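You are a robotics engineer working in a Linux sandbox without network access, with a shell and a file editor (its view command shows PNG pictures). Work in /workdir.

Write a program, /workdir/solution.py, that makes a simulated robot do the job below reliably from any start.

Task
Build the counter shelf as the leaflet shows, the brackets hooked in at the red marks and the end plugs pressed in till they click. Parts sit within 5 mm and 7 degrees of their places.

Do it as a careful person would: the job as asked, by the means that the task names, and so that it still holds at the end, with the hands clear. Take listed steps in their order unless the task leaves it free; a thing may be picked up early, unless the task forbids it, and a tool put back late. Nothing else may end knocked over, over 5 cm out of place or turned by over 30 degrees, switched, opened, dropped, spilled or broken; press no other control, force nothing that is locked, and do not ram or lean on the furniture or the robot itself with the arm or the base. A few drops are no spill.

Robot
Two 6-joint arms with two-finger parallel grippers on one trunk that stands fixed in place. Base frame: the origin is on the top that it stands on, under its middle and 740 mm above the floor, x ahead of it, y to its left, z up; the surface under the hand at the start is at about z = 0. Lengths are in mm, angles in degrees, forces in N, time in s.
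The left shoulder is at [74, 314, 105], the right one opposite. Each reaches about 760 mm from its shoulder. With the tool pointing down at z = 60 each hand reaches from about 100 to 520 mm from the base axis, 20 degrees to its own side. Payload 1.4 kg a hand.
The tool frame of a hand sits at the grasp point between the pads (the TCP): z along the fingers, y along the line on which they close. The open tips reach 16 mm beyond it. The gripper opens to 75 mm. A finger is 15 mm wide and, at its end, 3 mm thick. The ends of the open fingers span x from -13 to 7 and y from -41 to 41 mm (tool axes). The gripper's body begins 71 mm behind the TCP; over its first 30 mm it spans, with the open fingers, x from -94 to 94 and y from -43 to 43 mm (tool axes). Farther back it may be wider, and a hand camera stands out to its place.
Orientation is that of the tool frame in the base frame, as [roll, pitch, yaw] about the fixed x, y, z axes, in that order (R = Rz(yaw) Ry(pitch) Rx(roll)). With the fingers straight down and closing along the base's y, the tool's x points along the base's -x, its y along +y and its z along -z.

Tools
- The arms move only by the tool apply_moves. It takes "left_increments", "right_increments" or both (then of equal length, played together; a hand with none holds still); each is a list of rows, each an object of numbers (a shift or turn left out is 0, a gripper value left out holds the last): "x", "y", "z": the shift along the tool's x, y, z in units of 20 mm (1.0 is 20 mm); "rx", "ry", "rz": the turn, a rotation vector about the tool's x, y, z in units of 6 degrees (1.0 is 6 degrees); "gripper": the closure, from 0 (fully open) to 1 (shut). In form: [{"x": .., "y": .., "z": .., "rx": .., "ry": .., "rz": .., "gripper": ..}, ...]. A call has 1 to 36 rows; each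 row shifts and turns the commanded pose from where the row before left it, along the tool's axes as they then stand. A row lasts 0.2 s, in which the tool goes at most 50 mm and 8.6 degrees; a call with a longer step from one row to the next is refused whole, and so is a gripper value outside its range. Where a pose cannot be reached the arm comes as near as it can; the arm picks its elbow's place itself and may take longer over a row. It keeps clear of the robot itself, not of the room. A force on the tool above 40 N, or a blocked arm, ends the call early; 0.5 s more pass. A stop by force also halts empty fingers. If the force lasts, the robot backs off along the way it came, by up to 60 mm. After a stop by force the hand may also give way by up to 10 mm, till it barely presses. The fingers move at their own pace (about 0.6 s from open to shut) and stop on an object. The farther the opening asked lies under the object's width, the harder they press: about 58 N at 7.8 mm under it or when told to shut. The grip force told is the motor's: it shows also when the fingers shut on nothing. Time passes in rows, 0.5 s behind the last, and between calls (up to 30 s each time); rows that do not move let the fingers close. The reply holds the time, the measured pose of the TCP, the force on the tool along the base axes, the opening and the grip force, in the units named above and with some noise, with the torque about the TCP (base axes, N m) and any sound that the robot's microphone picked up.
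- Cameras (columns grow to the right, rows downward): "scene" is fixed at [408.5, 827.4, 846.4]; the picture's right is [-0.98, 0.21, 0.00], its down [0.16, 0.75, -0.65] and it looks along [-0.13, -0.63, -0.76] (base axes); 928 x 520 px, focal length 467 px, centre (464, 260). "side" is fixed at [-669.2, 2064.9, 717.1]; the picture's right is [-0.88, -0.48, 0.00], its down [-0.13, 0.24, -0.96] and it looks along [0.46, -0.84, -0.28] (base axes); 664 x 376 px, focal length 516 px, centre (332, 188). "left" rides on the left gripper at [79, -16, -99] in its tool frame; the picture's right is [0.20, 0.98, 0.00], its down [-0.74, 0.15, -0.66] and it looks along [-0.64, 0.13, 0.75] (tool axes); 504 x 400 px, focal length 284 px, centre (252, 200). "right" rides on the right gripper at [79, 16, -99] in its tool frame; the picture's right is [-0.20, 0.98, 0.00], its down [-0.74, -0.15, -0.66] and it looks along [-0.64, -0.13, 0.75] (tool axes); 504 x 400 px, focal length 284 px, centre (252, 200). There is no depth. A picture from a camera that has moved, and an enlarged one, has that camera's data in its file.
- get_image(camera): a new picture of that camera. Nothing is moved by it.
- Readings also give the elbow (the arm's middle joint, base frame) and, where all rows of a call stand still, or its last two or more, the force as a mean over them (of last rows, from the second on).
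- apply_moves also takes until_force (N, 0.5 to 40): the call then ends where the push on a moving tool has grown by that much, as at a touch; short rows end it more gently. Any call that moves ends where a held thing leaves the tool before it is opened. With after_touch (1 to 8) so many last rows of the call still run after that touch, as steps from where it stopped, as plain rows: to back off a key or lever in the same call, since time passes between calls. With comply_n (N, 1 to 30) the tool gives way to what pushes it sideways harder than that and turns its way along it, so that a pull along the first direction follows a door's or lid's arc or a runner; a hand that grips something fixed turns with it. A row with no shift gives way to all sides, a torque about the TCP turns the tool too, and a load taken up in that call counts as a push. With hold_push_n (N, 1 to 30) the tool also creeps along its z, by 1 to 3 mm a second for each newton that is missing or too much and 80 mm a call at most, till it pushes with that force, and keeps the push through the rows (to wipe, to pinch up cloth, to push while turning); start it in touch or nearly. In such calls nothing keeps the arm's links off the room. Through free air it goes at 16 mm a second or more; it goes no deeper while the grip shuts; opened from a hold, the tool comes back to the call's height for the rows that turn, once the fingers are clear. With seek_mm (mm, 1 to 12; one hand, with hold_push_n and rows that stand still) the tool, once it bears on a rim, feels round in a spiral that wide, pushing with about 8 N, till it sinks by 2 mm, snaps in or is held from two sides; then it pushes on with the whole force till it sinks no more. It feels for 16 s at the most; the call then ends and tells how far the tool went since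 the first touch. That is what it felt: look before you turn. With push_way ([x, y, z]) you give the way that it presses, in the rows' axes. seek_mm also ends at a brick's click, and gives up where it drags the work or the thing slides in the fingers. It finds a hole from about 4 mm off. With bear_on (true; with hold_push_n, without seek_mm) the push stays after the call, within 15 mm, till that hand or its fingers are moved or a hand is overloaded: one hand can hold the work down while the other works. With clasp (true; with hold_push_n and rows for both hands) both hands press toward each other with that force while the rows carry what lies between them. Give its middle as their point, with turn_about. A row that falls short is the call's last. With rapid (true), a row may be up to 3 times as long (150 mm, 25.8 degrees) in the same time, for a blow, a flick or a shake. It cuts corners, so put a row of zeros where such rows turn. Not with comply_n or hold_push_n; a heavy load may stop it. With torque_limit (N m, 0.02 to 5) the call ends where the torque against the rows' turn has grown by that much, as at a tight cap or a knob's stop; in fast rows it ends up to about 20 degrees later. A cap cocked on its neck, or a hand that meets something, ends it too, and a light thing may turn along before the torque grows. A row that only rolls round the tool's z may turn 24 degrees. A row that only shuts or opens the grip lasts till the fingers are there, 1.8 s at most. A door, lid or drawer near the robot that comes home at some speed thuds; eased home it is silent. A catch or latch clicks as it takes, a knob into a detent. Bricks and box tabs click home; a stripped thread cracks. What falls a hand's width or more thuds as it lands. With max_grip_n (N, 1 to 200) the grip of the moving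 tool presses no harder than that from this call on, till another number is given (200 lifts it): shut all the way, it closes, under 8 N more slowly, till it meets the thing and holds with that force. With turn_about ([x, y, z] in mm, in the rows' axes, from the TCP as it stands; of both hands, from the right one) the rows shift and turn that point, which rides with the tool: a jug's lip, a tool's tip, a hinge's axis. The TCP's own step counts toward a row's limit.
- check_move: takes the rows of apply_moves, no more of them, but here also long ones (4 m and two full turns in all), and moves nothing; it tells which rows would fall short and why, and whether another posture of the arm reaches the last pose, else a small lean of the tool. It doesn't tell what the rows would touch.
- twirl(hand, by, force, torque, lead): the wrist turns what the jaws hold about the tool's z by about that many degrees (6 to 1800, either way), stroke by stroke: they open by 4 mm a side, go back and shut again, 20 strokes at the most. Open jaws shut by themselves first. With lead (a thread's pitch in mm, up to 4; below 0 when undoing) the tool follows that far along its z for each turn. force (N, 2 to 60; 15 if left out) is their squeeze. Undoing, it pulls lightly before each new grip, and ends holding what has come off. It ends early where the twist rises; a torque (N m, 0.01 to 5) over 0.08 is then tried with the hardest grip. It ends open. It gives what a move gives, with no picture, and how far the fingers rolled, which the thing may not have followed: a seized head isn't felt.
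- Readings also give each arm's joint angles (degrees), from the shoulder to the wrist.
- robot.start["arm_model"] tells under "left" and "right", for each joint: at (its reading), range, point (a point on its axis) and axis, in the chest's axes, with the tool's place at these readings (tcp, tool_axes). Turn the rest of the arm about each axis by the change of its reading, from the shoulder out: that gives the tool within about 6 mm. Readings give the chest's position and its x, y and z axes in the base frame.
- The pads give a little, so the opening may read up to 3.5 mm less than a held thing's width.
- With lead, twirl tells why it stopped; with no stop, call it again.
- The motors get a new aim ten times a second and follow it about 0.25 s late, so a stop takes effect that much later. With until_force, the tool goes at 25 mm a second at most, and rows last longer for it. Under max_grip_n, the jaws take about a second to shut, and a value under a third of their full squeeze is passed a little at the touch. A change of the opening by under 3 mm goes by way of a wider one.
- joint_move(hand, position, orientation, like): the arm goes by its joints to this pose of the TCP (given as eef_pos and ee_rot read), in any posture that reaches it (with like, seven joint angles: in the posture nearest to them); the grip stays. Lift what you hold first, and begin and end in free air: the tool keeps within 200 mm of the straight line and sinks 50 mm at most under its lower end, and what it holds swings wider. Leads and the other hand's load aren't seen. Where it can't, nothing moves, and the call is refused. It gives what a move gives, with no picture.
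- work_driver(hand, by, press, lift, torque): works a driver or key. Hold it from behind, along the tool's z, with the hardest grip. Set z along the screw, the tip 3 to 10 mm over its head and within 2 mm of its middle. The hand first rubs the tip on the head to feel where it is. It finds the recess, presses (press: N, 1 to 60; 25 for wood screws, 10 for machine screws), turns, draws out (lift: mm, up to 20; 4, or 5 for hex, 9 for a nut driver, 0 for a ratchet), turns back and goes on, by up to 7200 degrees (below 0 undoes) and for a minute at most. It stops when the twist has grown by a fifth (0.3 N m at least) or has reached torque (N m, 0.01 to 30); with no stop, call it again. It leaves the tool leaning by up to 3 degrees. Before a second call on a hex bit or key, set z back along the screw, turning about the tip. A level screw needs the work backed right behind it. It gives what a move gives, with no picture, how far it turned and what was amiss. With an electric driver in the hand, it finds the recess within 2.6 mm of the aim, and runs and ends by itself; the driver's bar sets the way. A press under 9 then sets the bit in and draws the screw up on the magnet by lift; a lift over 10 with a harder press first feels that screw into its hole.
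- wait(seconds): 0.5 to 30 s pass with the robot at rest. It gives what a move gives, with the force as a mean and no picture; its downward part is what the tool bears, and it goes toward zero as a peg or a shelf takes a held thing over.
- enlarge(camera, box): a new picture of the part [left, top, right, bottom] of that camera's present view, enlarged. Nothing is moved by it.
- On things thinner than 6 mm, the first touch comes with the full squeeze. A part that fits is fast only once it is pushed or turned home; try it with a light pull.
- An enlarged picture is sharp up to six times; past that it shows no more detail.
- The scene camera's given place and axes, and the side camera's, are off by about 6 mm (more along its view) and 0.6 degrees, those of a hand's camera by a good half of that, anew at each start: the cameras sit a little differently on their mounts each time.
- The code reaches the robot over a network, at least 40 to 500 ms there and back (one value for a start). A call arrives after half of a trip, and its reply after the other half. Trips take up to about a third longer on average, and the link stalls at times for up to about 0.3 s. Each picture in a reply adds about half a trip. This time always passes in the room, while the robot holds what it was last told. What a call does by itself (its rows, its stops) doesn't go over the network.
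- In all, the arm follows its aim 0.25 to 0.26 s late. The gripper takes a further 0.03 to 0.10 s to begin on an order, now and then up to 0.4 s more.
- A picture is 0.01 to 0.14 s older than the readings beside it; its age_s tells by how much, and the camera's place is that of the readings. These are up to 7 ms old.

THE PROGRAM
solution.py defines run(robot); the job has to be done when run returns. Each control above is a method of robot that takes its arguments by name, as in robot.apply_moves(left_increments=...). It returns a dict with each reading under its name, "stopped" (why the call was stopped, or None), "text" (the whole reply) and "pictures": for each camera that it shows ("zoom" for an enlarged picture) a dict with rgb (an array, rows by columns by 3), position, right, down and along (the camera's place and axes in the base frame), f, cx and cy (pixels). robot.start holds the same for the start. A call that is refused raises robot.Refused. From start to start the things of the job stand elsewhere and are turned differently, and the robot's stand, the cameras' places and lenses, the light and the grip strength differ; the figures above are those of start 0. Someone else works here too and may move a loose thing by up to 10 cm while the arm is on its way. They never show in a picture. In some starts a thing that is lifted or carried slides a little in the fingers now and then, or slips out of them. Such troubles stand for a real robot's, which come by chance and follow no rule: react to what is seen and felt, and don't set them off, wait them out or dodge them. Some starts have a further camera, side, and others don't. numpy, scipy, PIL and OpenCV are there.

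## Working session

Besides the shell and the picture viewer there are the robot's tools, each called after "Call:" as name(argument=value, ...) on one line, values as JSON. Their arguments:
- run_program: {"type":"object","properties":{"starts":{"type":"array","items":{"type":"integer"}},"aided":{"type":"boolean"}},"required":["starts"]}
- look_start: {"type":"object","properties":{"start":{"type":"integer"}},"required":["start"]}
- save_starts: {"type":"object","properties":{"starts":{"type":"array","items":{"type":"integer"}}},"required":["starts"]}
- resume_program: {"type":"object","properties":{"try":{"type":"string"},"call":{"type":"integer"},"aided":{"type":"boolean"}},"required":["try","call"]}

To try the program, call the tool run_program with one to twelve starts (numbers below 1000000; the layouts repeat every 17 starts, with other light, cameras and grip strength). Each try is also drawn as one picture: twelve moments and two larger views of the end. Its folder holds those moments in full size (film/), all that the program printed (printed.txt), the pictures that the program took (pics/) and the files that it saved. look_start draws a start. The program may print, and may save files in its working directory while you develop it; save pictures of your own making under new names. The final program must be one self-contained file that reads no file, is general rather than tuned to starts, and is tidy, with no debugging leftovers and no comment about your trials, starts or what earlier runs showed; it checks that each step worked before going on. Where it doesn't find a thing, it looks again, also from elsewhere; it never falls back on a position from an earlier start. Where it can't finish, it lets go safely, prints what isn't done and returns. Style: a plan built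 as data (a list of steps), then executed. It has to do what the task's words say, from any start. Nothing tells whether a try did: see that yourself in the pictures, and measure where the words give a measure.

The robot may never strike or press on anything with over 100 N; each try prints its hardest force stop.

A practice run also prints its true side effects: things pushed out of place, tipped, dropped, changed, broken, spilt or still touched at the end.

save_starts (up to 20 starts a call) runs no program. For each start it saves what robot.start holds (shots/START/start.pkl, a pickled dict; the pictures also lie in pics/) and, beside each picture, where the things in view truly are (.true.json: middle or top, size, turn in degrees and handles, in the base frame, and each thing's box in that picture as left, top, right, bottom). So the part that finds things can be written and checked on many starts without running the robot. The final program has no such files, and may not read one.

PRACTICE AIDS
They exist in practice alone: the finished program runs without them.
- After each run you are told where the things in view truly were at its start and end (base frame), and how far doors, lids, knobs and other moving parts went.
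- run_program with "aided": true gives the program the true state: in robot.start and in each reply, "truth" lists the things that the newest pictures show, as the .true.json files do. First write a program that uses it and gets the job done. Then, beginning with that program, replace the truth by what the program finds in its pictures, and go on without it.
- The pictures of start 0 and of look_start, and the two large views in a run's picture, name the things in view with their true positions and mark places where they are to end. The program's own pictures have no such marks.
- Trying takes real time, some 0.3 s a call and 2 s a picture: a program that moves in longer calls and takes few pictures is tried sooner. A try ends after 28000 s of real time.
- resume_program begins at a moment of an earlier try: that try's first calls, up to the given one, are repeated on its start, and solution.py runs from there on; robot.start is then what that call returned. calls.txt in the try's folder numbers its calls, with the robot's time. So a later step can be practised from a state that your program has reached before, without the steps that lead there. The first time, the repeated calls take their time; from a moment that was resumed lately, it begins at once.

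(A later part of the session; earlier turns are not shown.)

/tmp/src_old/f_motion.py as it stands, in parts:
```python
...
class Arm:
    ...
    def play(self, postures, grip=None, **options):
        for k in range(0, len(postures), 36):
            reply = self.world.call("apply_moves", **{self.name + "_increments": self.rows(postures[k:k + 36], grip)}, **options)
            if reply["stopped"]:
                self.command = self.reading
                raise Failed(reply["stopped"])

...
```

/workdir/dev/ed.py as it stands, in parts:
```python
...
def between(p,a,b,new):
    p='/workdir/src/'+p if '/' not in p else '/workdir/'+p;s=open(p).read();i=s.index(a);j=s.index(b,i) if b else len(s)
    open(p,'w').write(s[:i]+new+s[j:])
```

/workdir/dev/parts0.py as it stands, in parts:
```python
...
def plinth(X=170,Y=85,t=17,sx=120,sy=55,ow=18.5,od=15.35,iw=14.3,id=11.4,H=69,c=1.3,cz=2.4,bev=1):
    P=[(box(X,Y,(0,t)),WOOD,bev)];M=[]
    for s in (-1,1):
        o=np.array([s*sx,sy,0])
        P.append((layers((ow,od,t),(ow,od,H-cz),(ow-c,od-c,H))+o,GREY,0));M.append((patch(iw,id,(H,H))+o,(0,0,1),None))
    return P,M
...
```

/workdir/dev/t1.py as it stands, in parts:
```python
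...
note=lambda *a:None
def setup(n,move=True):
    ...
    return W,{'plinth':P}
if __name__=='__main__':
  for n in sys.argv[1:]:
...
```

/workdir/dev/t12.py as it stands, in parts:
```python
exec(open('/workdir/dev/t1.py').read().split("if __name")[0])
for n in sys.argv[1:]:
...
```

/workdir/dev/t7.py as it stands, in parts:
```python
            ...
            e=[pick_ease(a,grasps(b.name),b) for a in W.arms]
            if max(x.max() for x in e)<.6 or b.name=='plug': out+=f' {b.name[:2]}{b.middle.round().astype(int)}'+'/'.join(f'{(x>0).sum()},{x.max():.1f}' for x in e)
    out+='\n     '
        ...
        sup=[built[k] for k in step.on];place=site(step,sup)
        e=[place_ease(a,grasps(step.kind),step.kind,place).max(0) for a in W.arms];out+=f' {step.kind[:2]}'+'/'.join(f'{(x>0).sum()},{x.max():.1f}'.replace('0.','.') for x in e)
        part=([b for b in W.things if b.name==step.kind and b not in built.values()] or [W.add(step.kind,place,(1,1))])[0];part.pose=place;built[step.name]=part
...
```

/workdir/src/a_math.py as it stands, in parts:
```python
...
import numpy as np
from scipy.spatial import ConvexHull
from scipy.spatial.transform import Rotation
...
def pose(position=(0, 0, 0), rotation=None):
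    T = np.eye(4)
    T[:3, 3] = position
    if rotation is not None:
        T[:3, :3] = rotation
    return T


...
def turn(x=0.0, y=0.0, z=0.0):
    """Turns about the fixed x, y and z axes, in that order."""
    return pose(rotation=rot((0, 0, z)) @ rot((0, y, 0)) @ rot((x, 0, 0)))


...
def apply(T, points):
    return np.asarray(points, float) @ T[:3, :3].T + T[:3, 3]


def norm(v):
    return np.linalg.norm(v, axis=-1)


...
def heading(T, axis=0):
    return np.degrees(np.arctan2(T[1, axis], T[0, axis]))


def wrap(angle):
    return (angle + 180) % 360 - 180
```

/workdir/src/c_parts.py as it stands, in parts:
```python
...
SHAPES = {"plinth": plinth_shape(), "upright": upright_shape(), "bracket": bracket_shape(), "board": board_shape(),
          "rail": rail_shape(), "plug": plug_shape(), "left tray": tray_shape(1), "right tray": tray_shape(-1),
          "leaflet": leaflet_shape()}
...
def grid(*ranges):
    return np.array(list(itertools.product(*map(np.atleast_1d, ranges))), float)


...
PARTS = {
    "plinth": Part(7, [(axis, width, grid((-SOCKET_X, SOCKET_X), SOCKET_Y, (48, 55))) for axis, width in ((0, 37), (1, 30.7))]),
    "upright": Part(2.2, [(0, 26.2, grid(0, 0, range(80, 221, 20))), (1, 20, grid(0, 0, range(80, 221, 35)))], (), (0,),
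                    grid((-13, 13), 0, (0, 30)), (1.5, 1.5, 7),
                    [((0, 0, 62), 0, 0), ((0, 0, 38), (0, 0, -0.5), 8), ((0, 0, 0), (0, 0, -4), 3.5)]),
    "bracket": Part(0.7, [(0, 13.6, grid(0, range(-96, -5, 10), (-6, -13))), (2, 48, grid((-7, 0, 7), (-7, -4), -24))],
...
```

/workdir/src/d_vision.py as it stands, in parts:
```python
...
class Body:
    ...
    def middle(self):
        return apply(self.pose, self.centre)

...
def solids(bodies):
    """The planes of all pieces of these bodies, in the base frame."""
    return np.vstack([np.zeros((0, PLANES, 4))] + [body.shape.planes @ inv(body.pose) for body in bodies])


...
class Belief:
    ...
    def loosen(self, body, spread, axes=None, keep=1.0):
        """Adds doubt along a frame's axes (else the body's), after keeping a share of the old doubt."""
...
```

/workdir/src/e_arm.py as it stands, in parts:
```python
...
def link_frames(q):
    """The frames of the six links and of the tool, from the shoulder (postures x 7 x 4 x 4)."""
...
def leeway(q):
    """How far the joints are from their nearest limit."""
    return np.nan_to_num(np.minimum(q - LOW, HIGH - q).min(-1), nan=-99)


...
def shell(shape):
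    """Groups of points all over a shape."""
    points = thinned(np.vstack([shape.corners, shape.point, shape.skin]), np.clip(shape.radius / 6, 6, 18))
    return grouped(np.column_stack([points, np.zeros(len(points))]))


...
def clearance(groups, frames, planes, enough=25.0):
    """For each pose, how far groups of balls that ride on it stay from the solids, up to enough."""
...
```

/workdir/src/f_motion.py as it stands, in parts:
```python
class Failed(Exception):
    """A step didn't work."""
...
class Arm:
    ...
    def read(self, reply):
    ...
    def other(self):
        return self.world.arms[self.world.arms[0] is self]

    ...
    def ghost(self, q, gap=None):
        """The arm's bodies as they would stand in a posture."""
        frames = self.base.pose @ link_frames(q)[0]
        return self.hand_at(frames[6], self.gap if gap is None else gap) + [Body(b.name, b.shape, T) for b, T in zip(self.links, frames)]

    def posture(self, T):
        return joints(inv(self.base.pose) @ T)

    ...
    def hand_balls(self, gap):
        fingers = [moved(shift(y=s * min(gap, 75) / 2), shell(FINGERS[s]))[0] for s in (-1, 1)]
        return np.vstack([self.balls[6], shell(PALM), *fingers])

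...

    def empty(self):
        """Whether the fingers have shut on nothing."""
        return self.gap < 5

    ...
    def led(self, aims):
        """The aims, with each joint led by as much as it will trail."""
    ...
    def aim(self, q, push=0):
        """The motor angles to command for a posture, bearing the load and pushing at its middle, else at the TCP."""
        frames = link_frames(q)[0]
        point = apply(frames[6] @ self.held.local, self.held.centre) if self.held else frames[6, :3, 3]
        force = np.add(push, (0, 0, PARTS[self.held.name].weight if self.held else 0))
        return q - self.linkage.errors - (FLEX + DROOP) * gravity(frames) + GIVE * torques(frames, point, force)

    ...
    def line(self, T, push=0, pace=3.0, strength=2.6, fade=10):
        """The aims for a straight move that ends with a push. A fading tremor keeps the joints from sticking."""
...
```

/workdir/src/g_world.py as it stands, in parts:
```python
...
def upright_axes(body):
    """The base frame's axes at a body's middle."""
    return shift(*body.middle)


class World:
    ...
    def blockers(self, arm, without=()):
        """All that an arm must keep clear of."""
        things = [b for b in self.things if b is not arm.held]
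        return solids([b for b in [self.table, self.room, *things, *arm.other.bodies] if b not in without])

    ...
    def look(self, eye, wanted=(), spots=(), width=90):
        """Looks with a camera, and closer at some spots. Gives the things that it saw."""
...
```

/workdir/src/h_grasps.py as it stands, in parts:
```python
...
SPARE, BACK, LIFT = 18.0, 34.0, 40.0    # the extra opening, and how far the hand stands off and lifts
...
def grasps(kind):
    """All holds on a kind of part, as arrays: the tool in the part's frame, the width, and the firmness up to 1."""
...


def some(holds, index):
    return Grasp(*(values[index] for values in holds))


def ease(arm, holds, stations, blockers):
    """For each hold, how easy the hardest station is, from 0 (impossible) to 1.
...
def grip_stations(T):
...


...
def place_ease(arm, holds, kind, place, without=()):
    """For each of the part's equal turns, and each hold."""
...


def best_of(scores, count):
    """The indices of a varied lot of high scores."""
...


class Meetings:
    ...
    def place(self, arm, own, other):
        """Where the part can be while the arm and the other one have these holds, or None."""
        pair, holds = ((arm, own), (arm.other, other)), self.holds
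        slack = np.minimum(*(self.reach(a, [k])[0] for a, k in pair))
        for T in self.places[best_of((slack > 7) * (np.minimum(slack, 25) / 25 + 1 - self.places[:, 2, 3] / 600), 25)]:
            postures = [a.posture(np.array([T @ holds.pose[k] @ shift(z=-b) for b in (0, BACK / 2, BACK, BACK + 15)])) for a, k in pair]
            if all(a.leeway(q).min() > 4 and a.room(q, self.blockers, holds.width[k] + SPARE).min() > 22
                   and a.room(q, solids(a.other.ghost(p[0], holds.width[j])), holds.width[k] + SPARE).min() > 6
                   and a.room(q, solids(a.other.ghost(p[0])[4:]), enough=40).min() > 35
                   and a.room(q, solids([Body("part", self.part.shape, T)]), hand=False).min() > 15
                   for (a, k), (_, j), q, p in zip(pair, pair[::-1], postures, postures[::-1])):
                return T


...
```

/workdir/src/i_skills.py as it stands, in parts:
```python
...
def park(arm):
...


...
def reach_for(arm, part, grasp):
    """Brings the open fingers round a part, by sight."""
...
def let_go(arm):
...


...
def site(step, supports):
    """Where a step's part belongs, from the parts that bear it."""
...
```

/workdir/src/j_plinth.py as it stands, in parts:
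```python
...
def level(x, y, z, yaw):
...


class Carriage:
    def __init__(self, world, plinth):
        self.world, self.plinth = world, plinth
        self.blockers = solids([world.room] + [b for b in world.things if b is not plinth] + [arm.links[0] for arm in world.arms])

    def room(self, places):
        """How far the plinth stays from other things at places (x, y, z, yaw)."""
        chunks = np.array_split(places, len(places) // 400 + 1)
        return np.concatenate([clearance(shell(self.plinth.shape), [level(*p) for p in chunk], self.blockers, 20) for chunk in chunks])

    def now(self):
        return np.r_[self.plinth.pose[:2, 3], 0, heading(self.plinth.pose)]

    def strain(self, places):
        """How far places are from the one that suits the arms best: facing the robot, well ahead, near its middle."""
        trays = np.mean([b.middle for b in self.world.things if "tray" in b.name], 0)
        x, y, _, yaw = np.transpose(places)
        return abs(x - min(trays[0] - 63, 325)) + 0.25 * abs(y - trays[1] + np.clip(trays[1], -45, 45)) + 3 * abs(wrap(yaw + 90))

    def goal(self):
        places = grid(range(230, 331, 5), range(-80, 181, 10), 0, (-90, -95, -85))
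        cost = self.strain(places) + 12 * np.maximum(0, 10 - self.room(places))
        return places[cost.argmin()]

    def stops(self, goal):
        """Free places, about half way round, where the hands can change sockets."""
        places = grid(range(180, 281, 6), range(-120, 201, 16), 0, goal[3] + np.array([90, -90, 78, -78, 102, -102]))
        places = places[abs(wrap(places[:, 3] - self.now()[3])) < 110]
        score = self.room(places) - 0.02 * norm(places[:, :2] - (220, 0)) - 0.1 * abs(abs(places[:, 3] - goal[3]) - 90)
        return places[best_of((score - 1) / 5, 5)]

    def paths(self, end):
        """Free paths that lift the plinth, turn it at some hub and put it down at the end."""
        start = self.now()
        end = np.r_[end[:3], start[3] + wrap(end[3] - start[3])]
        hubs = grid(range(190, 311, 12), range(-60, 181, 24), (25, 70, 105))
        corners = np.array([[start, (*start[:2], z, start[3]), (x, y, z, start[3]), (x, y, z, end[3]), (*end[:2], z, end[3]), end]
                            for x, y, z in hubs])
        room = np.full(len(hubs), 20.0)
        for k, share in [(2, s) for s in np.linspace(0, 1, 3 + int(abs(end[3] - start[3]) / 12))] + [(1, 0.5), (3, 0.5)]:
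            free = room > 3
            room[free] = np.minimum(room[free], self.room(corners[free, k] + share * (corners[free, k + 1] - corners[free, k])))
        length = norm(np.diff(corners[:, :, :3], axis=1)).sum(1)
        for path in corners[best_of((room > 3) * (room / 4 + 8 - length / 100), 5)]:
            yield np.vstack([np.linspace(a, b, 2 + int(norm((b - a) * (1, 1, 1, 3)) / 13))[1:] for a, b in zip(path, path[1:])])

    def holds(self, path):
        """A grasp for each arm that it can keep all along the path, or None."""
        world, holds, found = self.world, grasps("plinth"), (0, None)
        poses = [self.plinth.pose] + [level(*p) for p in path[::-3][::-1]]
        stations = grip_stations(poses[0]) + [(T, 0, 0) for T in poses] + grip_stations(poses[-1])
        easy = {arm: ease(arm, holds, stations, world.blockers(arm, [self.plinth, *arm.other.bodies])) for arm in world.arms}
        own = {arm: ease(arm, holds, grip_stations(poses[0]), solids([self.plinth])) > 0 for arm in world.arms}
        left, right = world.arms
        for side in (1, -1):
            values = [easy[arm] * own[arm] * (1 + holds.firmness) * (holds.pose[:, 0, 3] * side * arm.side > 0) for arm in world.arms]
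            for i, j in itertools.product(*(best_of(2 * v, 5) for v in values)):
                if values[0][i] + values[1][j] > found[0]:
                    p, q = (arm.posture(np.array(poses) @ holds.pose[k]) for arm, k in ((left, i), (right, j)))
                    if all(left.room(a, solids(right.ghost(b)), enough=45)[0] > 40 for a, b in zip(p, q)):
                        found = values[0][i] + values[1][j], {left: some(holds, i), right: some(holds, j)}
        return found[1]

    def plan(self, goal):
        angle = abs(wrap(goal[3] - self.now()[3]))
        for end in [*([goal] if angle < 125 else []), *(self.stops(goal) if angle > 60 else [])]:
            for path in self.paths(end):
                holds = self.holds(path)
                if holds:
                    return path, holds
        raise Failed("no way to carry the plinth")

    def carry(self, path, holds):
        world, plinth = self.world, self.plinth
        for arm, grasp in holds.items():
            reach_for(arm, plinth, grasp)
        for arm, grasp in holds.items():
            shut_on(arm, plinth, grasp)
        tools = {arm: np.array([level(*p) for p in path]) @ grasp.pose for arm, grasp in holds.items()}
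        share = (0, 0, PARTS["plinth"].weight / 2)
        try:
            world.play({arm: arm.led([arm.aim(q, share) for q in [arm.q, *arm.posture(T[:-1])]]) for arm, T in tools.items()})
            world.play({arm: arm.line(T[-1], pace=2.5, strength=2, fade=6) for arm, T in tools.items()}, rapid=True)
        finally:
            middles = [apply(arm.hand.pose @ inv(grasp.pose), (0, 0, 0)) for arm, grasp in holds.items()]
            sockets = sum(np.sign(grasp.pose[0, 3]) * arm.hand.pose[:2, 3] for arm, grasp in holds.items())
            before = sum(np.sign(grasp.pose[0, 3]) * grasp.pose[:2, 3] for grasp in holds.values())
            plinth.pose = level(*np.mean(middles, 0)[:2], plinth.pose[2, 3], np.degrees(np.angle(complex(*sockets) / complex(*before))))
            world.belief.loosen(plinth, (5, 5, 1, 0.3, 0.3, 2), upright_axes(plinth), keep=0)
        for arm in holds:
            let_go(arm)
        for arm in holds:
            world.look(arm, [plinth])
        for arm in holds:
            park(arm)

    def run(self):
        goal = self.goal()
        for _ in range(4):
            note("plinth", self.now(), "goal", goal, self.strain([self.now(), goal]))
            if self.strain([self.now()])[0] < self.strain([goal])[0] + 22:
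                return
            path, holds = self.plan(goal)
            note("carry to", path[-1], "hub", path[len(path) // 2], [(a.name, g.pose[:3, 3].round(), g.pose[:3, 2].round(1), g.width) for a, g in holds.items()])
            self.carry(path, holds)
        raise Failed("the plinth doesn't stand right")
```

```bash
cd /workdir && export OMP_NUM_THREADS=1 && cat > dev/t13.py <<'E'
exec(open('/workdir/dev/t1.py').read().split("if __name")[0])
for a in sys.argv[1:]:
    x,y,yaw=map(float,a.split(','))
    W,built=setup(1);built['plinth'].pose=level(x,y,0,yaw);out=f'{a:12}'
    for step in PLAN:
        sup=[built[k] for k in step.on];place=site(step,sup)
        part=([b for b in W.things if b.name==step.kind and b not in built.values()] or [W.add(step.kind,place,(1,1))])[0]
        e=[place_ease(a,grasps(step.kind),step.kind,place,[part]).max(0) for a in W.arms];out+=f' {step.kind[:2]}'+'/'.join(f'{(x>0).sum()},{x.max():.1f}'.replace('0.','.') if x.any() else '-' for x in e)
        part.pose=place;built[step.name]=part
    print(out)
E
python3 dev/t13.py 315,30,-90 280,30,-90 250,30,-90 315,30,90 280,30,90 250,30,90 220,30,90 190,30,90 260,30,60 260,30,120
```

```text
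315,30,-90   up36,1.0/37,1.0 up29,1.0/49,1.0 br94,1.0/131,1.0 br157,1.0/109,1.0 bo34,1.0/52,1.0 ra104,.8/92,.8 br92,1.0/24,.9 br66,1.0/93,1.0 bo79,1.0/94,1.0 ra20,.7/28,.8 pl102,.9/- pl32,.8/118,.9
280,30,-90   up34,1.0/40,1.0 up27,1.0/47,1.0 br124,1.0/131,1.0 br166,1.0/142,1.0 bo12,.8/15,1.0 ra110,.8/98,.8 br58,1.0/5,.8 br30,1.0/68,1.0 bo58,1.0/68,1.0 ra20,.7/34,.8 pl90,.9/12,.8 pl48,.9/126,.9
250,30,-90   up33,1.0/44,1.0 up35,1.0/46,1.0 br150,1.0/95,1.0 br151,1.0/136,1.0 bo5,.8/5,.9 ra114,.8/102,.8 br24,1.0/- br1,.6/24,1.0 bo23,1.0/29,1.0 ra24,.8/34,.8 pl82,.9/30,.8 pl48,.9/120,.9
315,30,90    up56,1.0/56,1.0 up41,1.0/32,1.0 br-/- br-/- bo39,1.0/43,1.0 ra92,.8/74,.8 br-/3,.7 br7,.8/- bo76,1.0/76,1.0 ra12,.6/26,.8 pl174,.9/72,.8 pl18,.6/136,.9
280,30,90    up36,1.0/22,1.0 up17,1.0/12,1.0 br-/- br-/- bo14,.9/17,1.0 ra94,.8/82,.8 br-/3,.6 br4,.7/- bo54,1.0/66,1.0 ra14,.7/26,.8 pl174,.9/78,.8 pl-/138,.9
250,30,90    up22,1.0/12,1.0 up5,.9/4,1.0 br-/- br-/- bo4,.8/5,.7 ra102,.8/86,.8 br-/2,.5 br3,.6/- bo28,1.0/36,1.0 ra20,.7/26,.8 pl180,.9/94,.9 pl-/154,.9
220,30,90    up20,1.0/13,1.0 up-/4,1.0 br-/- br-/- bo1,.6/- ra108,.8/96,.8 br-/- br-/- bo10,.9/15,.9 ra20,.7/30,.8 pl180,.9/124,.9 pl-/156,.9
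190,30,90    up19,1.0/4,1.0 up-/4,1.0 br-/- br-/- bo-/- ra110,.8/98,.8 br-/- br-/- bo-/4,.8 ra20,.7/34,.8 pl180,.9/52,.9 pl-/156,.9
260,30,60    up17,1.0/9,1.0 up6,1.0/4,1.0 br-/4,.7 br-/- bo9,.7/- ra32,.6/98,.8 br3,.6/- br10,.9/- bo99,1.0/10,.7 ra-/34,.8 pl256,.9/120,.9 pl78,.9/138,.9
260,30,120   up20,1.0/23,1.0 up1,.8/7,1.0 br-/- br1,.7/- bo-/33,.9 ra108,.8/38,.6 br-/10,.8 br-/- bo-/109,1.0 ra34,.8/- pl168,.9/252,.9 pl12,.7/238,.9
```

```bash
cd /workdir && export OMP_NUM_THREADS=1 && python3 - <<'E'
import sys;sys.path.insert(0,'/workdir/dev');from ed import *
sub('a_math.py','from scipy.spatial import Conv','from scipy.sparse import coo_matrix\nfrom scipy.sparse.csgraph import dijkstra\nfrom scipy.spatial import Conv')
between('j_plinth.py','class Carriage','    def carry(','''class Carriage:
    """Plans on a lattice of the plinth's places (x, y, z, yaw), and carries it."""

    AXES = (np.arange(140, 331, 6), np.arange(-168, 229, 12), np.array([0, 30, 50, 74]), np.arange(-180, 180, 7.5))

    def __init__(self, world, plinth):
        self.world, self.plinth, self.places = world, plinth, grid(*self.AXES)
        self.room = self.clearances().ravel()
        nodes = np.arange(len(self.places)).reshape([len(axis) for axis in self.AXES])
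        toll = 1 + self.places[:, 2] / 40 + 0.25 * np.maximum(0, 14 - self.room) ** 2 + 300 * np.maximum(0, 4 - self.room)
        raised = nodes[:, :, 1:]
        steps = [(raised[:-1], raised[1:], 6), (raised[:, :-1], raised[:, 1:], 12), (nodes[:, :, :-1], raised, 20),
                 (raised, np.roll(raised, 1, 3), 20)]
        a, b, length = np.hstack([[a.ravel(), b.ravel(), np.full(a.size, length)] for a, b, length in steps])
        self.graph = coo_matrix((length * (toll[a] + toll[b]), (a, b)), shape=(nodes.size, nodes.size)).tocsr()

    def clearances(self):
        """How far the plinth stays from other things, all over the lattice."""
        xs, ys, zs, yaws = self.AXES
        others = [self.world.room, *(b for b in self.world.things if b is not self.plinth), *(arm.links[0] for arm in self.world.arms)]
        cells = grid(range(-60, 541, 3), range(-381, 442, 3), 0, 1).astype(np.float32)
        underside = grid(np.linspace(-170, 170, 24), np.linspace(-85, 85, 12), 0)
        room = np.empty([len(axis) for axis in self.AXES], np.float32)
        for k, z in enumerate(zs):
            cells[:, 2] = z + 1
            distance = functools.reduce(np.minimum, ((planes @ cells.T).max(0) for planes in solids(others).astype(np.float32)))
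            for j, yaw in enumerate(yaws):
                u, v = ((grid(xs, ys)[:, None] + apply(turn(z=yaw), underside)[:, :2] + (61.5, 382.5)) // 3).astype(int).T
                room[:, :, k, j] = distance.reshape(201, -1)[u, v].min(0).reshape(len(xs), -1)
        return room

    def now(self):
        return np.r_[self.plinth.pose[:2, 3], 0, heading(self.plinth.pose)]

    def strain(self, places):
        """How far places are from the one that suits the arms best: facing the robot, well ahead, near its middle."""
        trays = np.mean([b.middle for b in self.world.things if "tray" in b.name], 0)
        x, y, z, yaw = np.transpose(places)
        return abs(x - min(trays[0] - 63, 325)) + 0.25 * abs(y - trays[1] + np.clip(trays[1], -45, 45)) + 3 * abs(wrap(yaw + 90)) + 99 * z

    def path(self, nodes, start=None):
        """The plinth's poses along nodes of the lattice, smoothed."""
        places = self.places[nodes]
        places = places if start is None else np.vstack([start, start + (0, 0, 25, 0), places[1:]])
        places[:, 3] = np.unwrap(places[:, 3], period=360)
        places = np.repeat(places, 2, 0)
        for _ in range(3):
            places[1:-1] = (places[:-2] + places[1:-1] + places[2:]) / 3
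        return np.array([level(*p) for p in places])

    def holds(self, path):
        """A grasp for each arm that it can keep all along the path, or None."""
        world, holds, found = self.world, grasps("plinth"), (0, None)
        poses = path[np.linspace(0, len(path) - 1, 4 + len(path) // 5).astype(int)]
        stations = grip_stations(path[0]) + [(T, 0, 0) for T in poses] + grip_stations(path[-1])
        easy = {arm: ease(arm, holds, stations, world.blockers(arm, [self.plinth, *arm.other.bodies])) for arm in world.arms}
        left, right = world.arms
        for side in (1, -1):
            values = [easy[arm] * (1 + holds.firmness) * (holds.pose[:, 0, 3] * side * arm.side > 0) for arm in world.arms]
            for i, j in itertools.product(*(best_of(2 * v, 5) for v in values)):
                if values[0][i] + values[1][j] > found[0]:
                    p, q = (arm.posture(poses @ holds.pose[k]) for arm, k in ((left, i), (right, j)))
                    if all(left.room(a, solids(right.ghost(b)), enough=45)[0] > 38 for a, b in zip(p, q)):
                        found = values[0][i] + values[1][j], {left: some(holds, i), right: some(holds, j)}
        return found[1]

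    def plan(self):
        """The next carry (path, holds), to the best place or to a stop where the hands change sockets; None if it stands well."""
        start, strain = self.now(), self.strain(self.places)
        goal = (strain + 12 * np.maximum(0, 10 - self.room)).argmin()
        if self.strain(start) < strain[goal] + 22:
            return None
        away = self.places - start
        first = norm(np.c_[away[:, :3], 3 * wrap(away[:, 3])]).argmin()
        costs, previous = dijkstra(self.graph, False, [first, goal], True)

        def way(side, node):
            return [node] if previous[side, node] < 0 else way(side, previous[side, node]) + [node]

        turned, left = abs(wrap(away[:, 3])), abs(wrap(self.places[:, 3] - self.places[goal, 3]))
        fit = (self.places[:, 2] == 0) & (self.room > 5) & (turned > 25) & (turned < 135) & (left < left[first] - 20)
        cost = np.where(fit, costs.sum(0) + 30 * abs(turned - left) + 200 * np.maximum(0, 12 - self.room), np.inf)
        stops = np.argsort(cost)[:fit.sum()]
        stops = stops[np.sort(np.unique(np.c_[self.places[stops, 3], self.places[stops, 1] // 100], axis=0, return_index=True)[1])]
        halfway = None
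        for stop in [goal] * int(left[first] < 135) + list(stops[:40]):
            path = self.path(way(0, stop)[::-1][::-1], start)
            holds = self.holds(path)
            if holds and (stop == goal or self.holds(self.path(way(1, stop)[::-1]))):
                return path, holds
            halfway = halfway or (holds and (path, holds))
        if not halfway:
            raise Failed("no way to carry the plinth")
        return halfway

''')
sub('j_plinth.py','way(0, stop)[::-1][::-1]','way(0, stop)')
E
cat > dev/t11.py <<'E'
exec(open('/workdir/dev/t1.py').read().split("if __name")[0])
for n in sys.argv[1:]:
    W,built=setup(int(n),False);t=time.time();C=Carriage(W,built['plinth']);print(n,C.now().round(),round(time.time()-t,1))
    for k in range(4):
        try: r=C.plan()
        except Failed as e: print('   FAIL');break
        if not r: break
        path,holds=r;built['plinth'].pose=path[-1]
        bl=solids([W.room]+[b for b in W.things if b.name!='plinth'])
        print('    ',C.now().round(),len(path),'z',path[:,2,3].max(),'room',clearance(shell(SHAPES['plinth']),path,bl).min().round(),[(g.pose[0,3].round(),g.pose[:3,2].round(1).tolist(),g.width) for a,g in holds.items()].__repr__().replace('np.float64',''),round(time.time()-t))
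E
(python3 dev/t11.py 1 5 6 4 2 & python3 dev/t11.py 11 13 15 16 14 > /tmp/b; wait; cat /tmp/b)
```

```text
1 [221.  68.   0.  95.] 2.8
     [212.  36.   0. 142.] 28 z 30.0 room 12.0 [((120.0), [0.0, 0.5, -0.9], (37.0)), ((-120.0), [0.0, -0.0, -1.0], (37.0))] 7
     [ 206.  120.    0. -150.] 54 z 50.0 room 11.0 [((120.0), [0.0, 0.5, -0.9], (37.0)), ((-120.0), [0.0, -0.8, -0.6], (37.0))] 13
   FAIL
5 [250.  97.   0.  79.] 2.7
     [212.  48.   0. 142.] 44 z 30.0 room 12.0 [((120.0), [0.0, 0.3, -0.9], (37.0)), ((-120.0), [0.0, -0.0, -1.0], (37.0))] 9
     [ 206.  120.    0. -150.] 52 z 50.0 room 11.0 [((120.0), [0.0, 0.3, -0.9], (37.0)), ((-120.0), [0.0, -0.8, -0.6], (37.0))] 15
   FAIL
6 [273.  39.   0. 102.] 2.8
     [ 212.  120.    0. -165.] 70 z 50.0 room 11.0 [((120.0), [0.0, -0.0, -1.0], (37.0)), ((-120.0), [0.0, -0.5, -0.9], (37.0))] 10
   FAIL
4 [ 274.  193.    0. -103.] 2.8
     [320. 120.   0. -90.] 40 z 30.0 room 10.0 [((-120.0), [0.0, 0.8, -0.6], (37.0)), ((120.0), [0.0, 0.6, -0.8], (37.0))] 3
2 [241.  71.   0. -70.] 2.8
     [314.  24.   0. -90.] 46 z 30.0 room 3.0 [((-120.0), [0.0, 0.8, -0.6], (37.0)), ((120.0), [0.0, 0.8, -0.6], (37.0))] 3
11 [239.   8.   0.  64.] 2.8
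     [230. -12.   0. 135.] 32 z 30.0 room 12.0 [((120.0), [0.0, 0.2, -1.0], (37.0)), ((-120.0), [0.0, -0.0, -1.0], (37.0))] 10
     [ 218.   96.    0. -165.] 54 z 50.0 room 12.0 [((120.0), [0.0, 0.6, -0.8], (37.0)), ((-120.0), [0.0, -0.3, -0.9], (37.0))] 16
   FAIL
13 [232. -39.   0. 112.] 2.8
     [230. -96.   0. 180.] 48 z 50.0 room 10.0 [((120.0), [0.0, 0.5, -0.9], (37.0)), ((-120.0), [0.0, -0.3, -0.9], (37.0))] 10
     [ 218.  -48.    0. -135.] 40 z 50.0 room 10.0 [((-120.0), [0.0, 0.8, -0.6], (37.0)), ((120.0), [0.0, 0.3, -0.9], (37.0))] 10
     [314.   0.   0. -90.] 60 z 30.0 room 14.0 [((-120.0), [0.0, 0.8, -0.6], (37.0)), ((120.0), [0.0, 0.2, -1.0], (37.0))] 11
15 [190. -20.   0.  75.] 2.8
     [176.  24.   0. 128.] 34 z 30.0 room 6.0 [((120.0), [0.0, 0.3, -0.9], (37.0)), ((-120.0), [0.0, -0.0, -1.0], (37.0))] 4
   FAIL
16 [225. -22.   0. -74.] 2.7
     [314.   0.   0. -90.] 46 z 30.0 room 14.0 [((-120.0), [0.0, 0.8, -0.6], (37.0)), ((120.0), [0.0, 0.8, -0.6], (37.0))] 3
14 [220.  30.   0. -74.] 2.7
     [314.   0.   0. -90.] 48 z 30.0 room 14.0 [((-120.0), [0.0, 0.8, -0.6], (37.0)), ((120.0), [0.0, 0.6, -0.8], (37.0))] 3
```

```bash
cd /workdir && export OMP_NUM_THREADS=1 && cat > dev/t12.py <<'E'
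exec(open('/workdir/dev/t1.py').read().split("if __name")[0])
W,built=setup(int(sys.argv[1]),False);H=grasps('plinth');P=built['plinth'];print(len(H.pose))
for a in sys.argv[2:]:
    x,y,z=map(float,a.split(','));print(a)
    for yaw in range(-270,91,20):
        T=level(x,y,z,yaw);out=f'{wrap(yaw):5}'
        for arm in W.arms:
            e=ease(arm,H,[(T,0,0)],W.blockers(arm,[P,*arm.other.bodies]))>0;q=arm.posture(T@H.pose);r=arm.leeway(q)>2.5
            for s in(1,-1):
                m=(H.pose[:,0,3]*s>0)&(H.pose[:,2,3]>58)&(H.pose[:,2,2]<-.93)
                out+=f' | {arm.name[0]}{s:+} '+' '.join(f'{(e&m&f).sum()}/{(r&m&f).sum()}' for f in (H.pose[:,0,1]>.9,H.pose[:,1,1]>.9,H.pose[:,0,1]<-.9,H.pose[:,1,1]<-.9))
        print(out)
E
python3 dev/t12.py 6 225,30,35
```

```text
258
225,30,35
   90 | l+1 5/5 0/0 3/3 5/5 | l-1 4/4 0/0 4/4 3/3 | r+1 1/1 2/2 2/2 0/0 | r-1 5/5 5/5 3/3 0/0
  110 | l+1 5/5 0/0 5/5 5/5 | l-1 5/5 0/0 5/5 2/2 | r+1 2/2 2/2 2/2 0/0 | r-1 4/4 5/5 0/0 3/3
  130 | l+1 3/3 0/0 4/5 5/5 | l-1 3/3 0/0 2/2 2/2 | r+1 2/3 3/3 0/0 0/0 | r-1 4/4 5/5 0/0 5/5
  150 | l+1 0/0 2/2 3/4 5/5 | l-1 3/3 0/0 2/2 2/2 | r+1 3/3 4/4 0/0 4/4 | r-1 3/3 5/5 0/0 5/5
  170 | l+1 0/0 2/5 4/4 2/5 | l-1 0/0 0/0 2/2 2/2 | r+1 4/4 2/5 0/0 3/5 | r-1 3/3 1/1 0/0 3/3
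 -170 | l+1 0/0 4/5 3/3 5/5 | l-1 0/0 1/1 2/2 3/3 | r+1 4/4 3/4 0/0 4/5 | r-1 3/3 0/0 1/1 2/2
 -150 | l+1 0/0 4/4 3/3 5/5 | l-1 0/0 4/4 3/3 4/4 | r+1 5/5 0/0 2/2 5/5 | r-1 2/2 0/0 3/3 2/2
 -130 | l+1 0/0 3/3 2/2 2/2 | l-1 0/0 5/5 3/3 5/5 | r+1 5/5 0/0 5/5 4/4 | r-1 0/0 0/0 0/0 1/1
 -110 | l+1 0/0 2/2 2/2 0/0 | l-1 0/0 5/5 4/4 5/5 | r+1 4/4 0/0 5/5 4/4 | r-1 0/0 0/0 0/0 1/1
  -90 | l+1 3/3 2/2 2/2 0/0 | l-1 0/0 5/5 4/4 2/2 | r+1 0/0 0/0 4/4 4/4 | r-1 1/1 0/0 0/0 1/1
  -70 | l+1 3/3 2/2 2/2 0/0 | l-1 3/3 5/5 5/5 0/0 | r+1 0/0 4/4 3/3 5/5 | r-1 0/0 0/0 1/1 1/1
  -50 | l+1 5/5 2/2 5/5 0/0 | l-1 5/5 5/5 5/5 0/0 | r+1 0/0 5/5 3/3 5/5 | r-1 0/0 1/1 1/1 1/1
  -30 | l+1 4/4 2/2 4/4 0/0 | l-1 5/5 5/5 3/3 0/0 | r+1 0/0 3/3 2/2 3/3 | r-1 0/0 3/3 2/2 2/2
  -10 | l+1 4/4 3/3 3/3 0/0 | l-1 5/5 5/5 0/0 4/4 | r+1 0/0 1/1 2/2 2/2 | r-1 0/0 5/5 2/2 5/5
   10 | l+1 4/4 4/4 0/0 0/0 | l-1 4/4 3/5 0/0 3/5 | r+1 0/0 1/1 1/1 0/0 | r-1 0/0 5/5 3/3 3/5
   30 | l+1 4/4 5/5 0/0 4/4 | l-1 4/4 4/4 0/0 1/5 | r+1 2/2 1/1 0/0 0/0 | r-1 0/0 1/4 4/4 0/1
   50 | l+1 4/4 5/5 0/0 5/5 | l-1 3/4 0/0 0/0 4/4 | r+1 0/0 1/1 0/0 0/0 | r-1 3/3 4/4 2/5 0/0
   70 | l+1 5/5 4/4 0/0 5/5 | l-1 4/4 0/0 2/2 3/3 | r+1 0/0 1/1 0/0 0/0 | r-1 4/5 4/4 5/5 0/0
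   90 | l+1 5/5 0/0 3/3 5/5 | l-1 4/4 0/0 4/4 3/3 | r+1 1/1 2/2 2/2 0/0 | r-1 5/5 5/5 3/3 0/0
```

```bash
cd /workdir && export OMP_NUM_THREADS=1 && cat > dev/t12.py <<'E'
exec(open('/workdir/dev/t1.py').read().split("if __name")[0])
W,built=setup(int(sys.argv[1]),False);H=grasps('plinth');P=built['plinth'];L,R=W.arms
C=Carriage(W,P)
for a in sys.argv[2:]:
    x,y,z=map(float,a.split(','));print(a)
    for yaw in range(-270,-89,15):
        T=level(x,y,z,yaw);out=f'{wrap(yaw):5} room {C.room[norm(C.places-(x,y,0,wrap(yaw))).argmin()]:.0f}'
        e=[ease(arm,H,grip_stations(T),W.blockers(arm,[P,*arm.other.bodies]))*(H.pose[:,2,2]<-.93)*(H.pose[:,2,3]>58) for arm in W.arms]
        for s in (1,-1):
            I,J=np.nonzero(e[0]*(H.pose[:,0,3]*s>0))[0],np.nonzero(e[1]*(H.pose[:,0,3]*s<0))[0]
            r=np.array([L.room(L.posture(T@H.pose[I]),solids(R.ghost(R.posture(T@H.pose[j]))),enough=45) for j in J]) if len(I) and len(J) else np.zeros(1)
            out+=f' | {len(I)}x{len(J)} ok {(r>38).sum()} max {r.max():.0f} med {np.median(r):.0f}'
        print(out)
E
python3 dev/t12.py 6 230,24,0 230,-24,0
```

```text
230,24,0
   90 room 11 | 12x13 ok 80 max 45 med 43 | 9x5 ok 0 max -17 med -58
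  105 room 4 | 14x12 ok 77 max 45 med 33 | 10x7 ok 0 max 1 med -56
  120 room -0 | 13x14 ok 84 max 45 med 27 | 7x5 ok 0 max -32 med -53
  135 room 1 | 11x14 ok 70 max 45 med 27 | 7x4 ok 0 max 1 med -20
  150 room -0 | 7x12 ok 30 max 45 med 24 | 7x11 ok 4 max 43 med 0
  165 room -1 | 6x9 ok 26 max 45 med 32 | 4x9 ok 0 max 28 med -14
 -180 room 10 | 9x6 ok 18 max 45 med 26 | 4x8 ok 0 max 36 med -8
 -165 room -0 | 12x6 ok 22 max 45 med 27 | 7x11 ok 5 max 45 med 1
 -150 room -1 | 11x6 ok 0 max 28 med -6 | 10x12 ok 19 max 45 med 9
 -135 room 1 | 8x2 ok 0 max -15 med -43 | 11x14 ok 72 max 45 med 36
 -120 room -0 | 4x1 ok 0 max -45 med -53 | 13x14 ok 92 max 45 med 39
 -105 room -0 | 4x1 ok 0 max -57 med -64 | 13x12 ok 83 max 45 med 40
  -90 room 11 | 6x3 ok 0 max -32 med -62 | 11x8 ok 38 max 45 med 15
230,-24,0
   90 room -0 | 13x12 ok 78 max 45 med 38 | 5x9 ok 0 max -25 med -59
  105 room -0 | 13x13 ok 95 max 45 med 45 | 2x9 ok 0 max 6 med -58
  120 room -0 | 11x14 ok 76 max 45 med 36 | 1x4 ok 0 max -34 med -50
  135 room -0 | 7x14 ok 46 max 45 med 30 | 2x9 ok 0 max 20 med -12
  150 room -1 | 5x12 ok 35 max 45 med 43 | 4x9 ok 0 max 30 med -6
  165 room -0 | 7x8 ok 27 max 45 med 36 | 2x8 ok 0 max 34 med -14
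 -180 room 10 | 11x7 ok 25 max 45 med 27 | 2x12 ok 1 max 45 med 1
 -165 room -1 | 11x10 ok 13 max 45 med 18 | 7x13 ok 12 max 45 med 4
 -150 room -0 | 7x8 ok 0 max 22 med -13 | 8x13 ok 18 max 45 med 16
 -135 room -0 | 6x8 ok 0 max -13 med -48 | 11x15 ok 73 max 45 med 28
 -120 room -0 | 2x7 ok 0 max -34 med -65 | 13x14 ok 84 max 45 med 28
 -105 room -0 | 2x7 ok 0 max -36 med -58 | 10x12 ok 66 max 45 med 40
  -90 room -0 | 3x6 ok 0 max -27 med -62 | 8x11 ok 44 max 45 med 38
```

```bash
cd /workdir && export OMP_NUM_THREADS=1 && python3 - <<'E'
import sys;sys.path.insert(0,'/workdir/dev');from ed import *
sub('c_parts.py','SOCKET_Y, (48, 55))','SOCKET_Y, 52)')
sub('j_plinth.py','''        self.room = self.clearances().ravel()
''','''        self.holds = some(grasps("plinth"), grasps("plinth").pose[:, 2, 2] < -0.8)
        self.room = self.clearances().ravel()
''','''        self.graph = coo_matrix((length * (toll[a] + toll[b]), (a, b)), shape=(nodes.size, nodes.size)).tocsr()
''','''        self.graph = coo_matrix((length * (toll[a] + toll[b]), (a, b)), shape=(nodes.size, nodes.size)).tocsr()
        self.goal = (self.strain(self.places) + 12 * np.maximum(0, 10 - self.room)).argmin()
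''','''        underside = grid(np.linspace(-170, 170, 24), np.linspace(-85, 85, 12), 0)
''','''        underside = grid(np.linspace(-170, 170, 24), np.linspace(-85, 85, 12), 0)
        pieces = [p for p in solids(others).astype(np.float32) if (p @ cells[::23].T).max(0).min() < 60]
''','for planes in solids(others).astype(np.float32))','for planes in pieces)')
between('j_plinth.py','    def path(self','    def carry(','''    def path(self, nodes):
        """The plinth's poses from where it stands along nodes of the lattice, smoothed."""
        places = np.vstack([self.now(), self.now() + (0, 0, 25, 0), self.places[nodes[1:]]])
        places[:, 3] = np.unwrap(places[:, 3], period=360)
        places = np.repeat(places, 2, 0)
        for _ in range(3):
            places[1:-1] = (places[:-2] + places[1:-1] + places[2:]) / 3
        return np.array([level(*p) for p in places])

    def pairs(self, poses):
        """For the left hand's holds against the right one's: how well the two serve in all these poses."""
        left, right = arms = self.world.arms
        holds, stations = self.holds, [(T, 0, 0) for T in poses[1:-1]] + grip_stations(poses[0]) + grip_stations(poses[-1]) * (len(poses) > 1)
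        easy = [ease(arm, holds, stations, self.world.blockers(arm, [self.plinth, *arm.other.bodies])) for arm in arms]
        value = np.outer(*easy) * (np.outer(holds.pose[:, 0, 3], holds.pose[:, 0, 3]) < 0)
        for T in poses:
            p, q = (arm.posture(T @ holds.pose) for arm in arms)
            for j in np.nonzero(value.any(0))[0]:
                i, ghost = np.nonzero(value[:, j])[0], right.ghost(q[j], 55)
                value[i, j] *= left.apart(p[i], ghost, 55) > 15
        return value

    @functools.cached_property
    def stops(self):
        """Places where the hands can change sockets: {node: (carries still needed from there, pairs of holds)}."""
        places, found = self.places, {self.goal: (0, self.pairs([level(*self.places[self.goal])]))}
        nodes = np.nonzero((places[:, 2] == 0) & (self.room > 4) & (places[:, 3] % 15 == 0) & (self.to_turn(places) > 25))[0]
        nodes = nodes[np.argsort(0.03 * abs(places[nodes, 1]) - np.minimum(self.room[nodes], 11))]
        nodes = nodes[np.unique(np.c_[places[nodes, 3], (places[nodes, 1] + 45) // 90], axis=0, return_index=True)[1]]
        for node in sorted(nodes, key=lambda n: self.to_turn(places[n])):
            if self.to_turn(places[node]) < self.to_turn(self.now()) - 20:
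                pairs = self.pairs([level(*places[node])])
                further = [n for k, (n, other) in found.items() if (pairs * other).any() and abs(wrap(places[k, 3] - places[node, 3])) < 110]
                found[node] = (1 + min(further, default=9), pairs)
        return found

    def to_turn(self, places):
        return abs(wrap(places[..., 3] - self.places[self.goal, 3]))

    def plan(self):
        """The next carry, as a path and a grasp for each arm: to the goal, or else to a stop on the way round."""
        start, here = self.now(), self.pairs([self.plinth.pose])
        away = self.places - start
        turned = abs(wrap(away[:, 3]))
        costs, previous = dijkstra(self.graph, False, norm(np.c_[away[:, :3], 3 * turned]).argmin(), True)

        def ends():
            yield self.goal
            yield from sorted((node for node, (_, pairs) in self.stops.items() if (here * pairs).any()
                               and 0 < self.to_turn(self.places[node]) < self.to_turn(start) - 15),
                              key=lambda node: costs[node] + 2500 * self.stops[node][0] + 150 * max(0, 11 - self.room[node]))

        for end in (node for node in ends() if turned[node] < 120):
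            nodes = [end]
            while previous[nodes[0]] >= 0:
                nodes.insert(0, previous[nodes[0]])
            path = self.path(nodes)
            value = self.pairs(path[np.linspace(0, len(path) - 1, 4 + len(path) // 8).astype(int)])
            if value.any():
                return path, {arm: some(self.holds, k) for arm, k in zip(self.world.arms, np.unravel_index(value.argmax(), value.shape))}
        raise Failed("no way to carry the plinth")

    def stands_well(self):
        return self.strain(self.now()) < self.strain(self.places[self.goal]) + 22

''')
between('j_plinth.py','    def carry(',None,'''    def carry(self, path, holds):
        world, plinth = self.world, self.plinth
        for arm, grasp in holds.items():
            reach_for(arm, plinth, grasp)
        for arm, grasp in holds.items():
            shut_on(arm, plinth, grasp)
        share = (0, 0, PARTS["plinth"].weight / 2)
        try:
            world.play({arm: arm.led([arm.aim(q, share) for q in arm.posture(path[:-3] @ grasp.pose)]) for arm, grasp in holds.items()})
            world.play({arm: arm.line(path[-1] @ grasp.pose, strength=2, fade=6) for arm, grasp in holds.items()}, rapid=True)
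        finally:
            now, own = np.array([(complex(*arm.hand.pose[:2, 3]), complex(*grasp.pose[:2, 3])) for arm, grasp in holds.items()]).T
            angle = np.angle((now[0] - now[1]) / (own[0] - own[1]))
            middle = now.mean() - own.mean() * np.exp(1j * angle)
            plinth.pose = level(middle.real, middle.imag, 0, np.degrees(angle))
            world.belief.loosen(plinth, (4, 4, 1, 0.3, 0.3, 1.5), upright_axes(plinth), keep=0)
        for arm in holds:
            let_go(arm)
        for arm in holds:
            world.look(arm, [plinth])
        for arm in holds:
            park(arm)


def set_plinth(world, plinth):
    carriage = Carriage(world, plinth)
    for _ in range(6):
        note("plinth", carriage.now(), "goal", carriage.places[carriage.goal])
        if carriage.stands_well():
            return
        path, holds = carriage.plan()
        note("carry to", path[-1][:2, 3], heading(path[-1]), "z", path[:, 2, 3].max(), *[(g.pose[0, 3].round().item(), g.pose[:3, 2].round(1).tolist(), g.width.item()) for g in holds.values()])
        carriage.carry(path, holds)
    raise Failed("the plinth doesn't stand right")
''')
sub('f_motion.py','''    def empty(self):''','''    def apart(self, q, ghost, gap, enough=40.0):
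        """How far the arm stays from the other arm's ghost; links count as bulkier than they are, as the robot wants."""
        frames = self.base.pose @ link_frames(q)
        balls = self.hand_balls(gap)
        rooms = [clearance(balls, frames[:, 6], solids(ghost[:4]), enough), clearance(balls, frames[:, 6], solids(ghost[4:]), enough + 22) - 22]
        return np.min(rooms + [clearance(self.balls[k], frames[:, k], solids(ghost), enough + 22) - 22 for k in range(1, 5)], 0)

    def empty(self):''')
sub('h_grasps.py','''                   and a.room(q, solids(a.other.ghost(p[0], holds.width[j])), holds.width[k] + SPARE).min() > 6
                   and a.room(q, solids(a.other.ghost(p[0])[4:]), enough=40).min() > 35
''','''                   and a.apart(q, a.other.ghost(p[0], holds.width[j]), holds.width[k] + SPARE).min() > 6
''')
E
cat > dev/t11.py <<'E'
exec(open('/workdir/dev/t1.py').read().split("if __name")[0])
for n in sys.argv[1:]:
    W,built=setup(int(n),False);t=time.time();C=Carriage(W,built['plinth']);print(n,C.now().round(),round(time.time()-t,1))
    for k in range(5):
        if C.stands_well(): break
        try: path,holds=C.plan()
        except Failed as e: print('   FAIL');break
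        built['plinth'].pose=path[-1]
        bl=solids([W.room]+[b for b in W.things if b.name!='plinth'])
        print('    ',C.now().round(),len(path),'z',path[:,2,3].max(),'room',clearance(shell(SHAPES['plinth']),path,bl).min().round(),[(g.pose[0,3].round(),g.pose[:3,2].round(1).tolist(),g.width) for a,g in holds.items()].__repr__().replace('np.float64',''),round(time.time()-t))
E
(python3 dev/t11.py 1 5 6 4  & python3 dev/t11.py 11 13 15  > /tmp/b; wait; cat /tmp/b)
```

```text
1 [221.  68.   0.  95.] 3.1
     [230.  48.   0. 120.] 26 z 30.0 room 16.0 [((120.0), [0.0, -0.0, -1.0], (37.0)), ((-120.0), [0.0, -0.5, -0.9], (37.0))] 5
     [230. -48.   0. 180.] 64 z 50.0 room 10.0 [((120.0), [0.0, 0.2, -1.0], (37.0)), ((-120.0), [0.0, -0.5, -0.9], (37.0))] 5
     [ 206.  120.    0. -150.] 56 z 30.0 room 10.0 [((120.0), [0.0, 0.3, -0.9], (37.0)), ((-117.0), [-0.5, 0.0, -0.9], (30.7))] 6
   FAIL
5 [250.  97.   0.  79.] 3.0
     [230. -48.   0. 180.] 68 z 50.0 room 10.0 [((120.0), [0.0, 0.0, -1.0], (30.7)), ((-120.0), [0.0, -0.3, -0.9], (37.0))] 5
     [ 212.  108.    0. -150.] 52 z 30.0 room 10.0 [((120.0), [0.0, 0.3, -0.9], (37.0)), ((-117.0), [-0.5, 0.0, -0.9], (30.7))] 5
   FAIL
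6 [273.  39.   0. 102.] 2.9
     [230. -48.   0. 180.] 84 z 50.0 room 10.0 [((120.0), [0.0, 0.0, -1.0], (30.7)), ((-120.0), [0.0, -0.3, -0.9], (37.0))] 5
     [ 206.  120.    0. -150.] 56 z 30.0 room 10.0 [((120.0), [0.0, 0.3, -0.9], (37.0)), ((-117.0), [-0.5, 0.0, -0.9], (30.7))] 5
   FAIL
4 [ 274.  193.    0. -103.] 3.0
     [320. 120.   0. -90.] 40 z 30.0 room 10.0 [((-120.0), [0.0, 0.2, -1.0], (37.0)), ((120.0), [0.0, 0.5, -0.9], (37.0))] 3
11 [239.   8.   0.  64.] 3.1
     [224. -72.   0. 165.] 60 z 50.0 room 9.0 [((120.0), [0.0, 0.0, -1.0], (30.7)), ((-120.0), [0.0, -0.2, -1.0], (37.0))] 5
     [ 230.   24.    0. -165.] 38 z 30.0 room 6.0 [((120.0), [0.0, 0.2, -1.0], (37.0)), ((-120.0), [0.0, -0.5, -0.9], (37.0))] 6
     [ 218.   84.    0. -150.] 30 z 30.0 room 5.0 [((120.0), [0.0, 0.5, -0.9], (37.0)), ((-118.0), [-0.3, 0.0, -0.9], (30.7))] 6
     [ 200.   48.    0. -120.] 48 z 50.0 room 5.0 [((-120.0), [0.0, 0.2, -1.0], (37.0)), ((120.0), [0.0, -0.5, -0.9], (37.0))] 6
     [308.   0.   0. -90.] 60 z 30.0 room 10.0 [((-120.0), [0.0, 0.2, -1.0], (37.0)), ((120.0), [0.0, 0.2, -1.0], (37.0))] 7
13 [232. -39.   0. 112.] 3.0
     [230. -48.   0. 180.] 56 z 50.0 room 10.0 [((120.0), [0.0, 0.3, -0.9], (37.0)), ((-120.0), [0.0, -0.3, -0.9], (37.0))] 5
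   FAIL
15 [190. -20.   0.  75.] 2.9
     [176. -24.   0.  45.] 20 z 30.0 room 7.0 [((120.0), [0.0, -0.5, -0.9], (37.0)), ((-120.0), [0.0, 0.5, -0.9], (37.0))] 4
   FAIL
```

```bash
cd /workdir && export OMP_NUM_THREADS=1 && cat > dev/t12.py <<'E'
exec(open('/workdir/dev/t1.py').read().split("if __name")[0])
W,built=setup(int(sys.argv[1]),False);P=built['plinth'];L,R=W.arms
C=Carriage(W,P);H=C.holds
for k,(n,p) in C.stops.items(): 
    s=H.pose[:,0,3]>0;print(C.places[k],n,round(C.room[k]),(p[s]>0).sum(),(p[~s]>0).sum(),end=' | ')
print()
P.pose=level(*map(float,sys.argv[2].split(',')));away=C.places-C.now();turned=abs(wrap(away[:,3]))
costs,previous=dijkstra(C.graph,False,norm(np.c_[away[:,:3],3*turned]).argmin(),True);nodes=[C.goal]
while previous[nodes[0]]>=0: nodes.insert(0,previous[nodes[0]])
path=C.path(nodes);s=H.pose[:,0,3]>0;acc=1
for T in path[::5]:
    e=[ease(a,H,[(T,0,0)],W.blockers(a,[P,*a.other.bodies]))>0 for a in W.arms];v=C.pairs([T])>0;acc=acc*v
    print(T[:3,3].round(),round(heading(T)),e[0][~s].sum(),e[1][s].sum(),v[~s].sum(),acc[~s].sum())
E
python3 dev/t12.py 6 206,120,0,-150
```

```text
[314.  24.   0. -90.] 0 11 0 88 | [ 176.    0.    0. -120.] 1 14 0 218 | [ 218.   48.    0. -120.] 1 17 0 233 | [176.  36.   0. -60.] 1 11 0 128 | [218.  48.   0. -60.] 1 16 0 140 | [ 218.    0.    0. -135.] 1 11 0 177 | [ 218.  108.    0. -135.] 1 10 0 86 | [194.  36.   0. -45.] 1 13 0 165 | [218.  48.   0. -45.] 1 11 0 104 | [ 212.  -48.    0. -150.] 1 6 0 83 | [ 206.  120.    0. -150.] 10 14 26 0 | [212.  48.   0. -30.] 1 6 0 106 | [ 212.  120.    0. -165.] 2 11 23 6 | [ 230.  -48.    0. -180.] 1 10 114 15 | [ 230.    0.    0. -180.] 2 10 67 6 | [ 230.   48.    0. -180.] 2 10 53 5 | [230. -48.   0.   0.] 1 10 6 37 | [230.   0.   0.   0.] 1 10 4 41 | [230.  48.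   0.   0.] 1 10 21 46 | [212. 120.   0.  15.] 10 11 0 0 | [212. -48.   0.  30.] 2 6 53 31 | [206. 120.   0.  30.] 10 14 0 0 | [212.  48.   0. 150.] 2 6 93 12 | [218.   0.   0.  45.] 3 11 86 3 | [218. 108.   0.  45.] 2 10 21 1 | [212.  36.   0. 135.] 2 14 147 0 | [206.  48.   0. 135.] 2 12 147 0 | 
[206. 120.   0.] -150 14 10 0 0
[208. 120.  29.] -150 15 9 0 0
[219. 120.  30.] -145 15 12 22 0
[224. 110.  30.] -140 16 15 48 0
[231. 108.  30.] -130 18 18 88 0
[238. 108.  30.] -121 19 19 190 0
[249. 108.  30.] -115 19 18 188 0
[261. 108.  30.] -112 19 17 156 0
[271. 108.  30.] -105 19 14 141 0
[283. 108.  30.] -102 19 13 125 0
[294. 108.  30.] -98 19 10 72 0
[304. 108.  30.] -91 19 8 42 0
[314.  99.  30.] -90 18 8 42 0
[314.  69.  30.] -90 17 8 39 0
[314.  39.  30.] -90 16 11 68 0
[314.  24.   0.] -90 14 12 88 0
```

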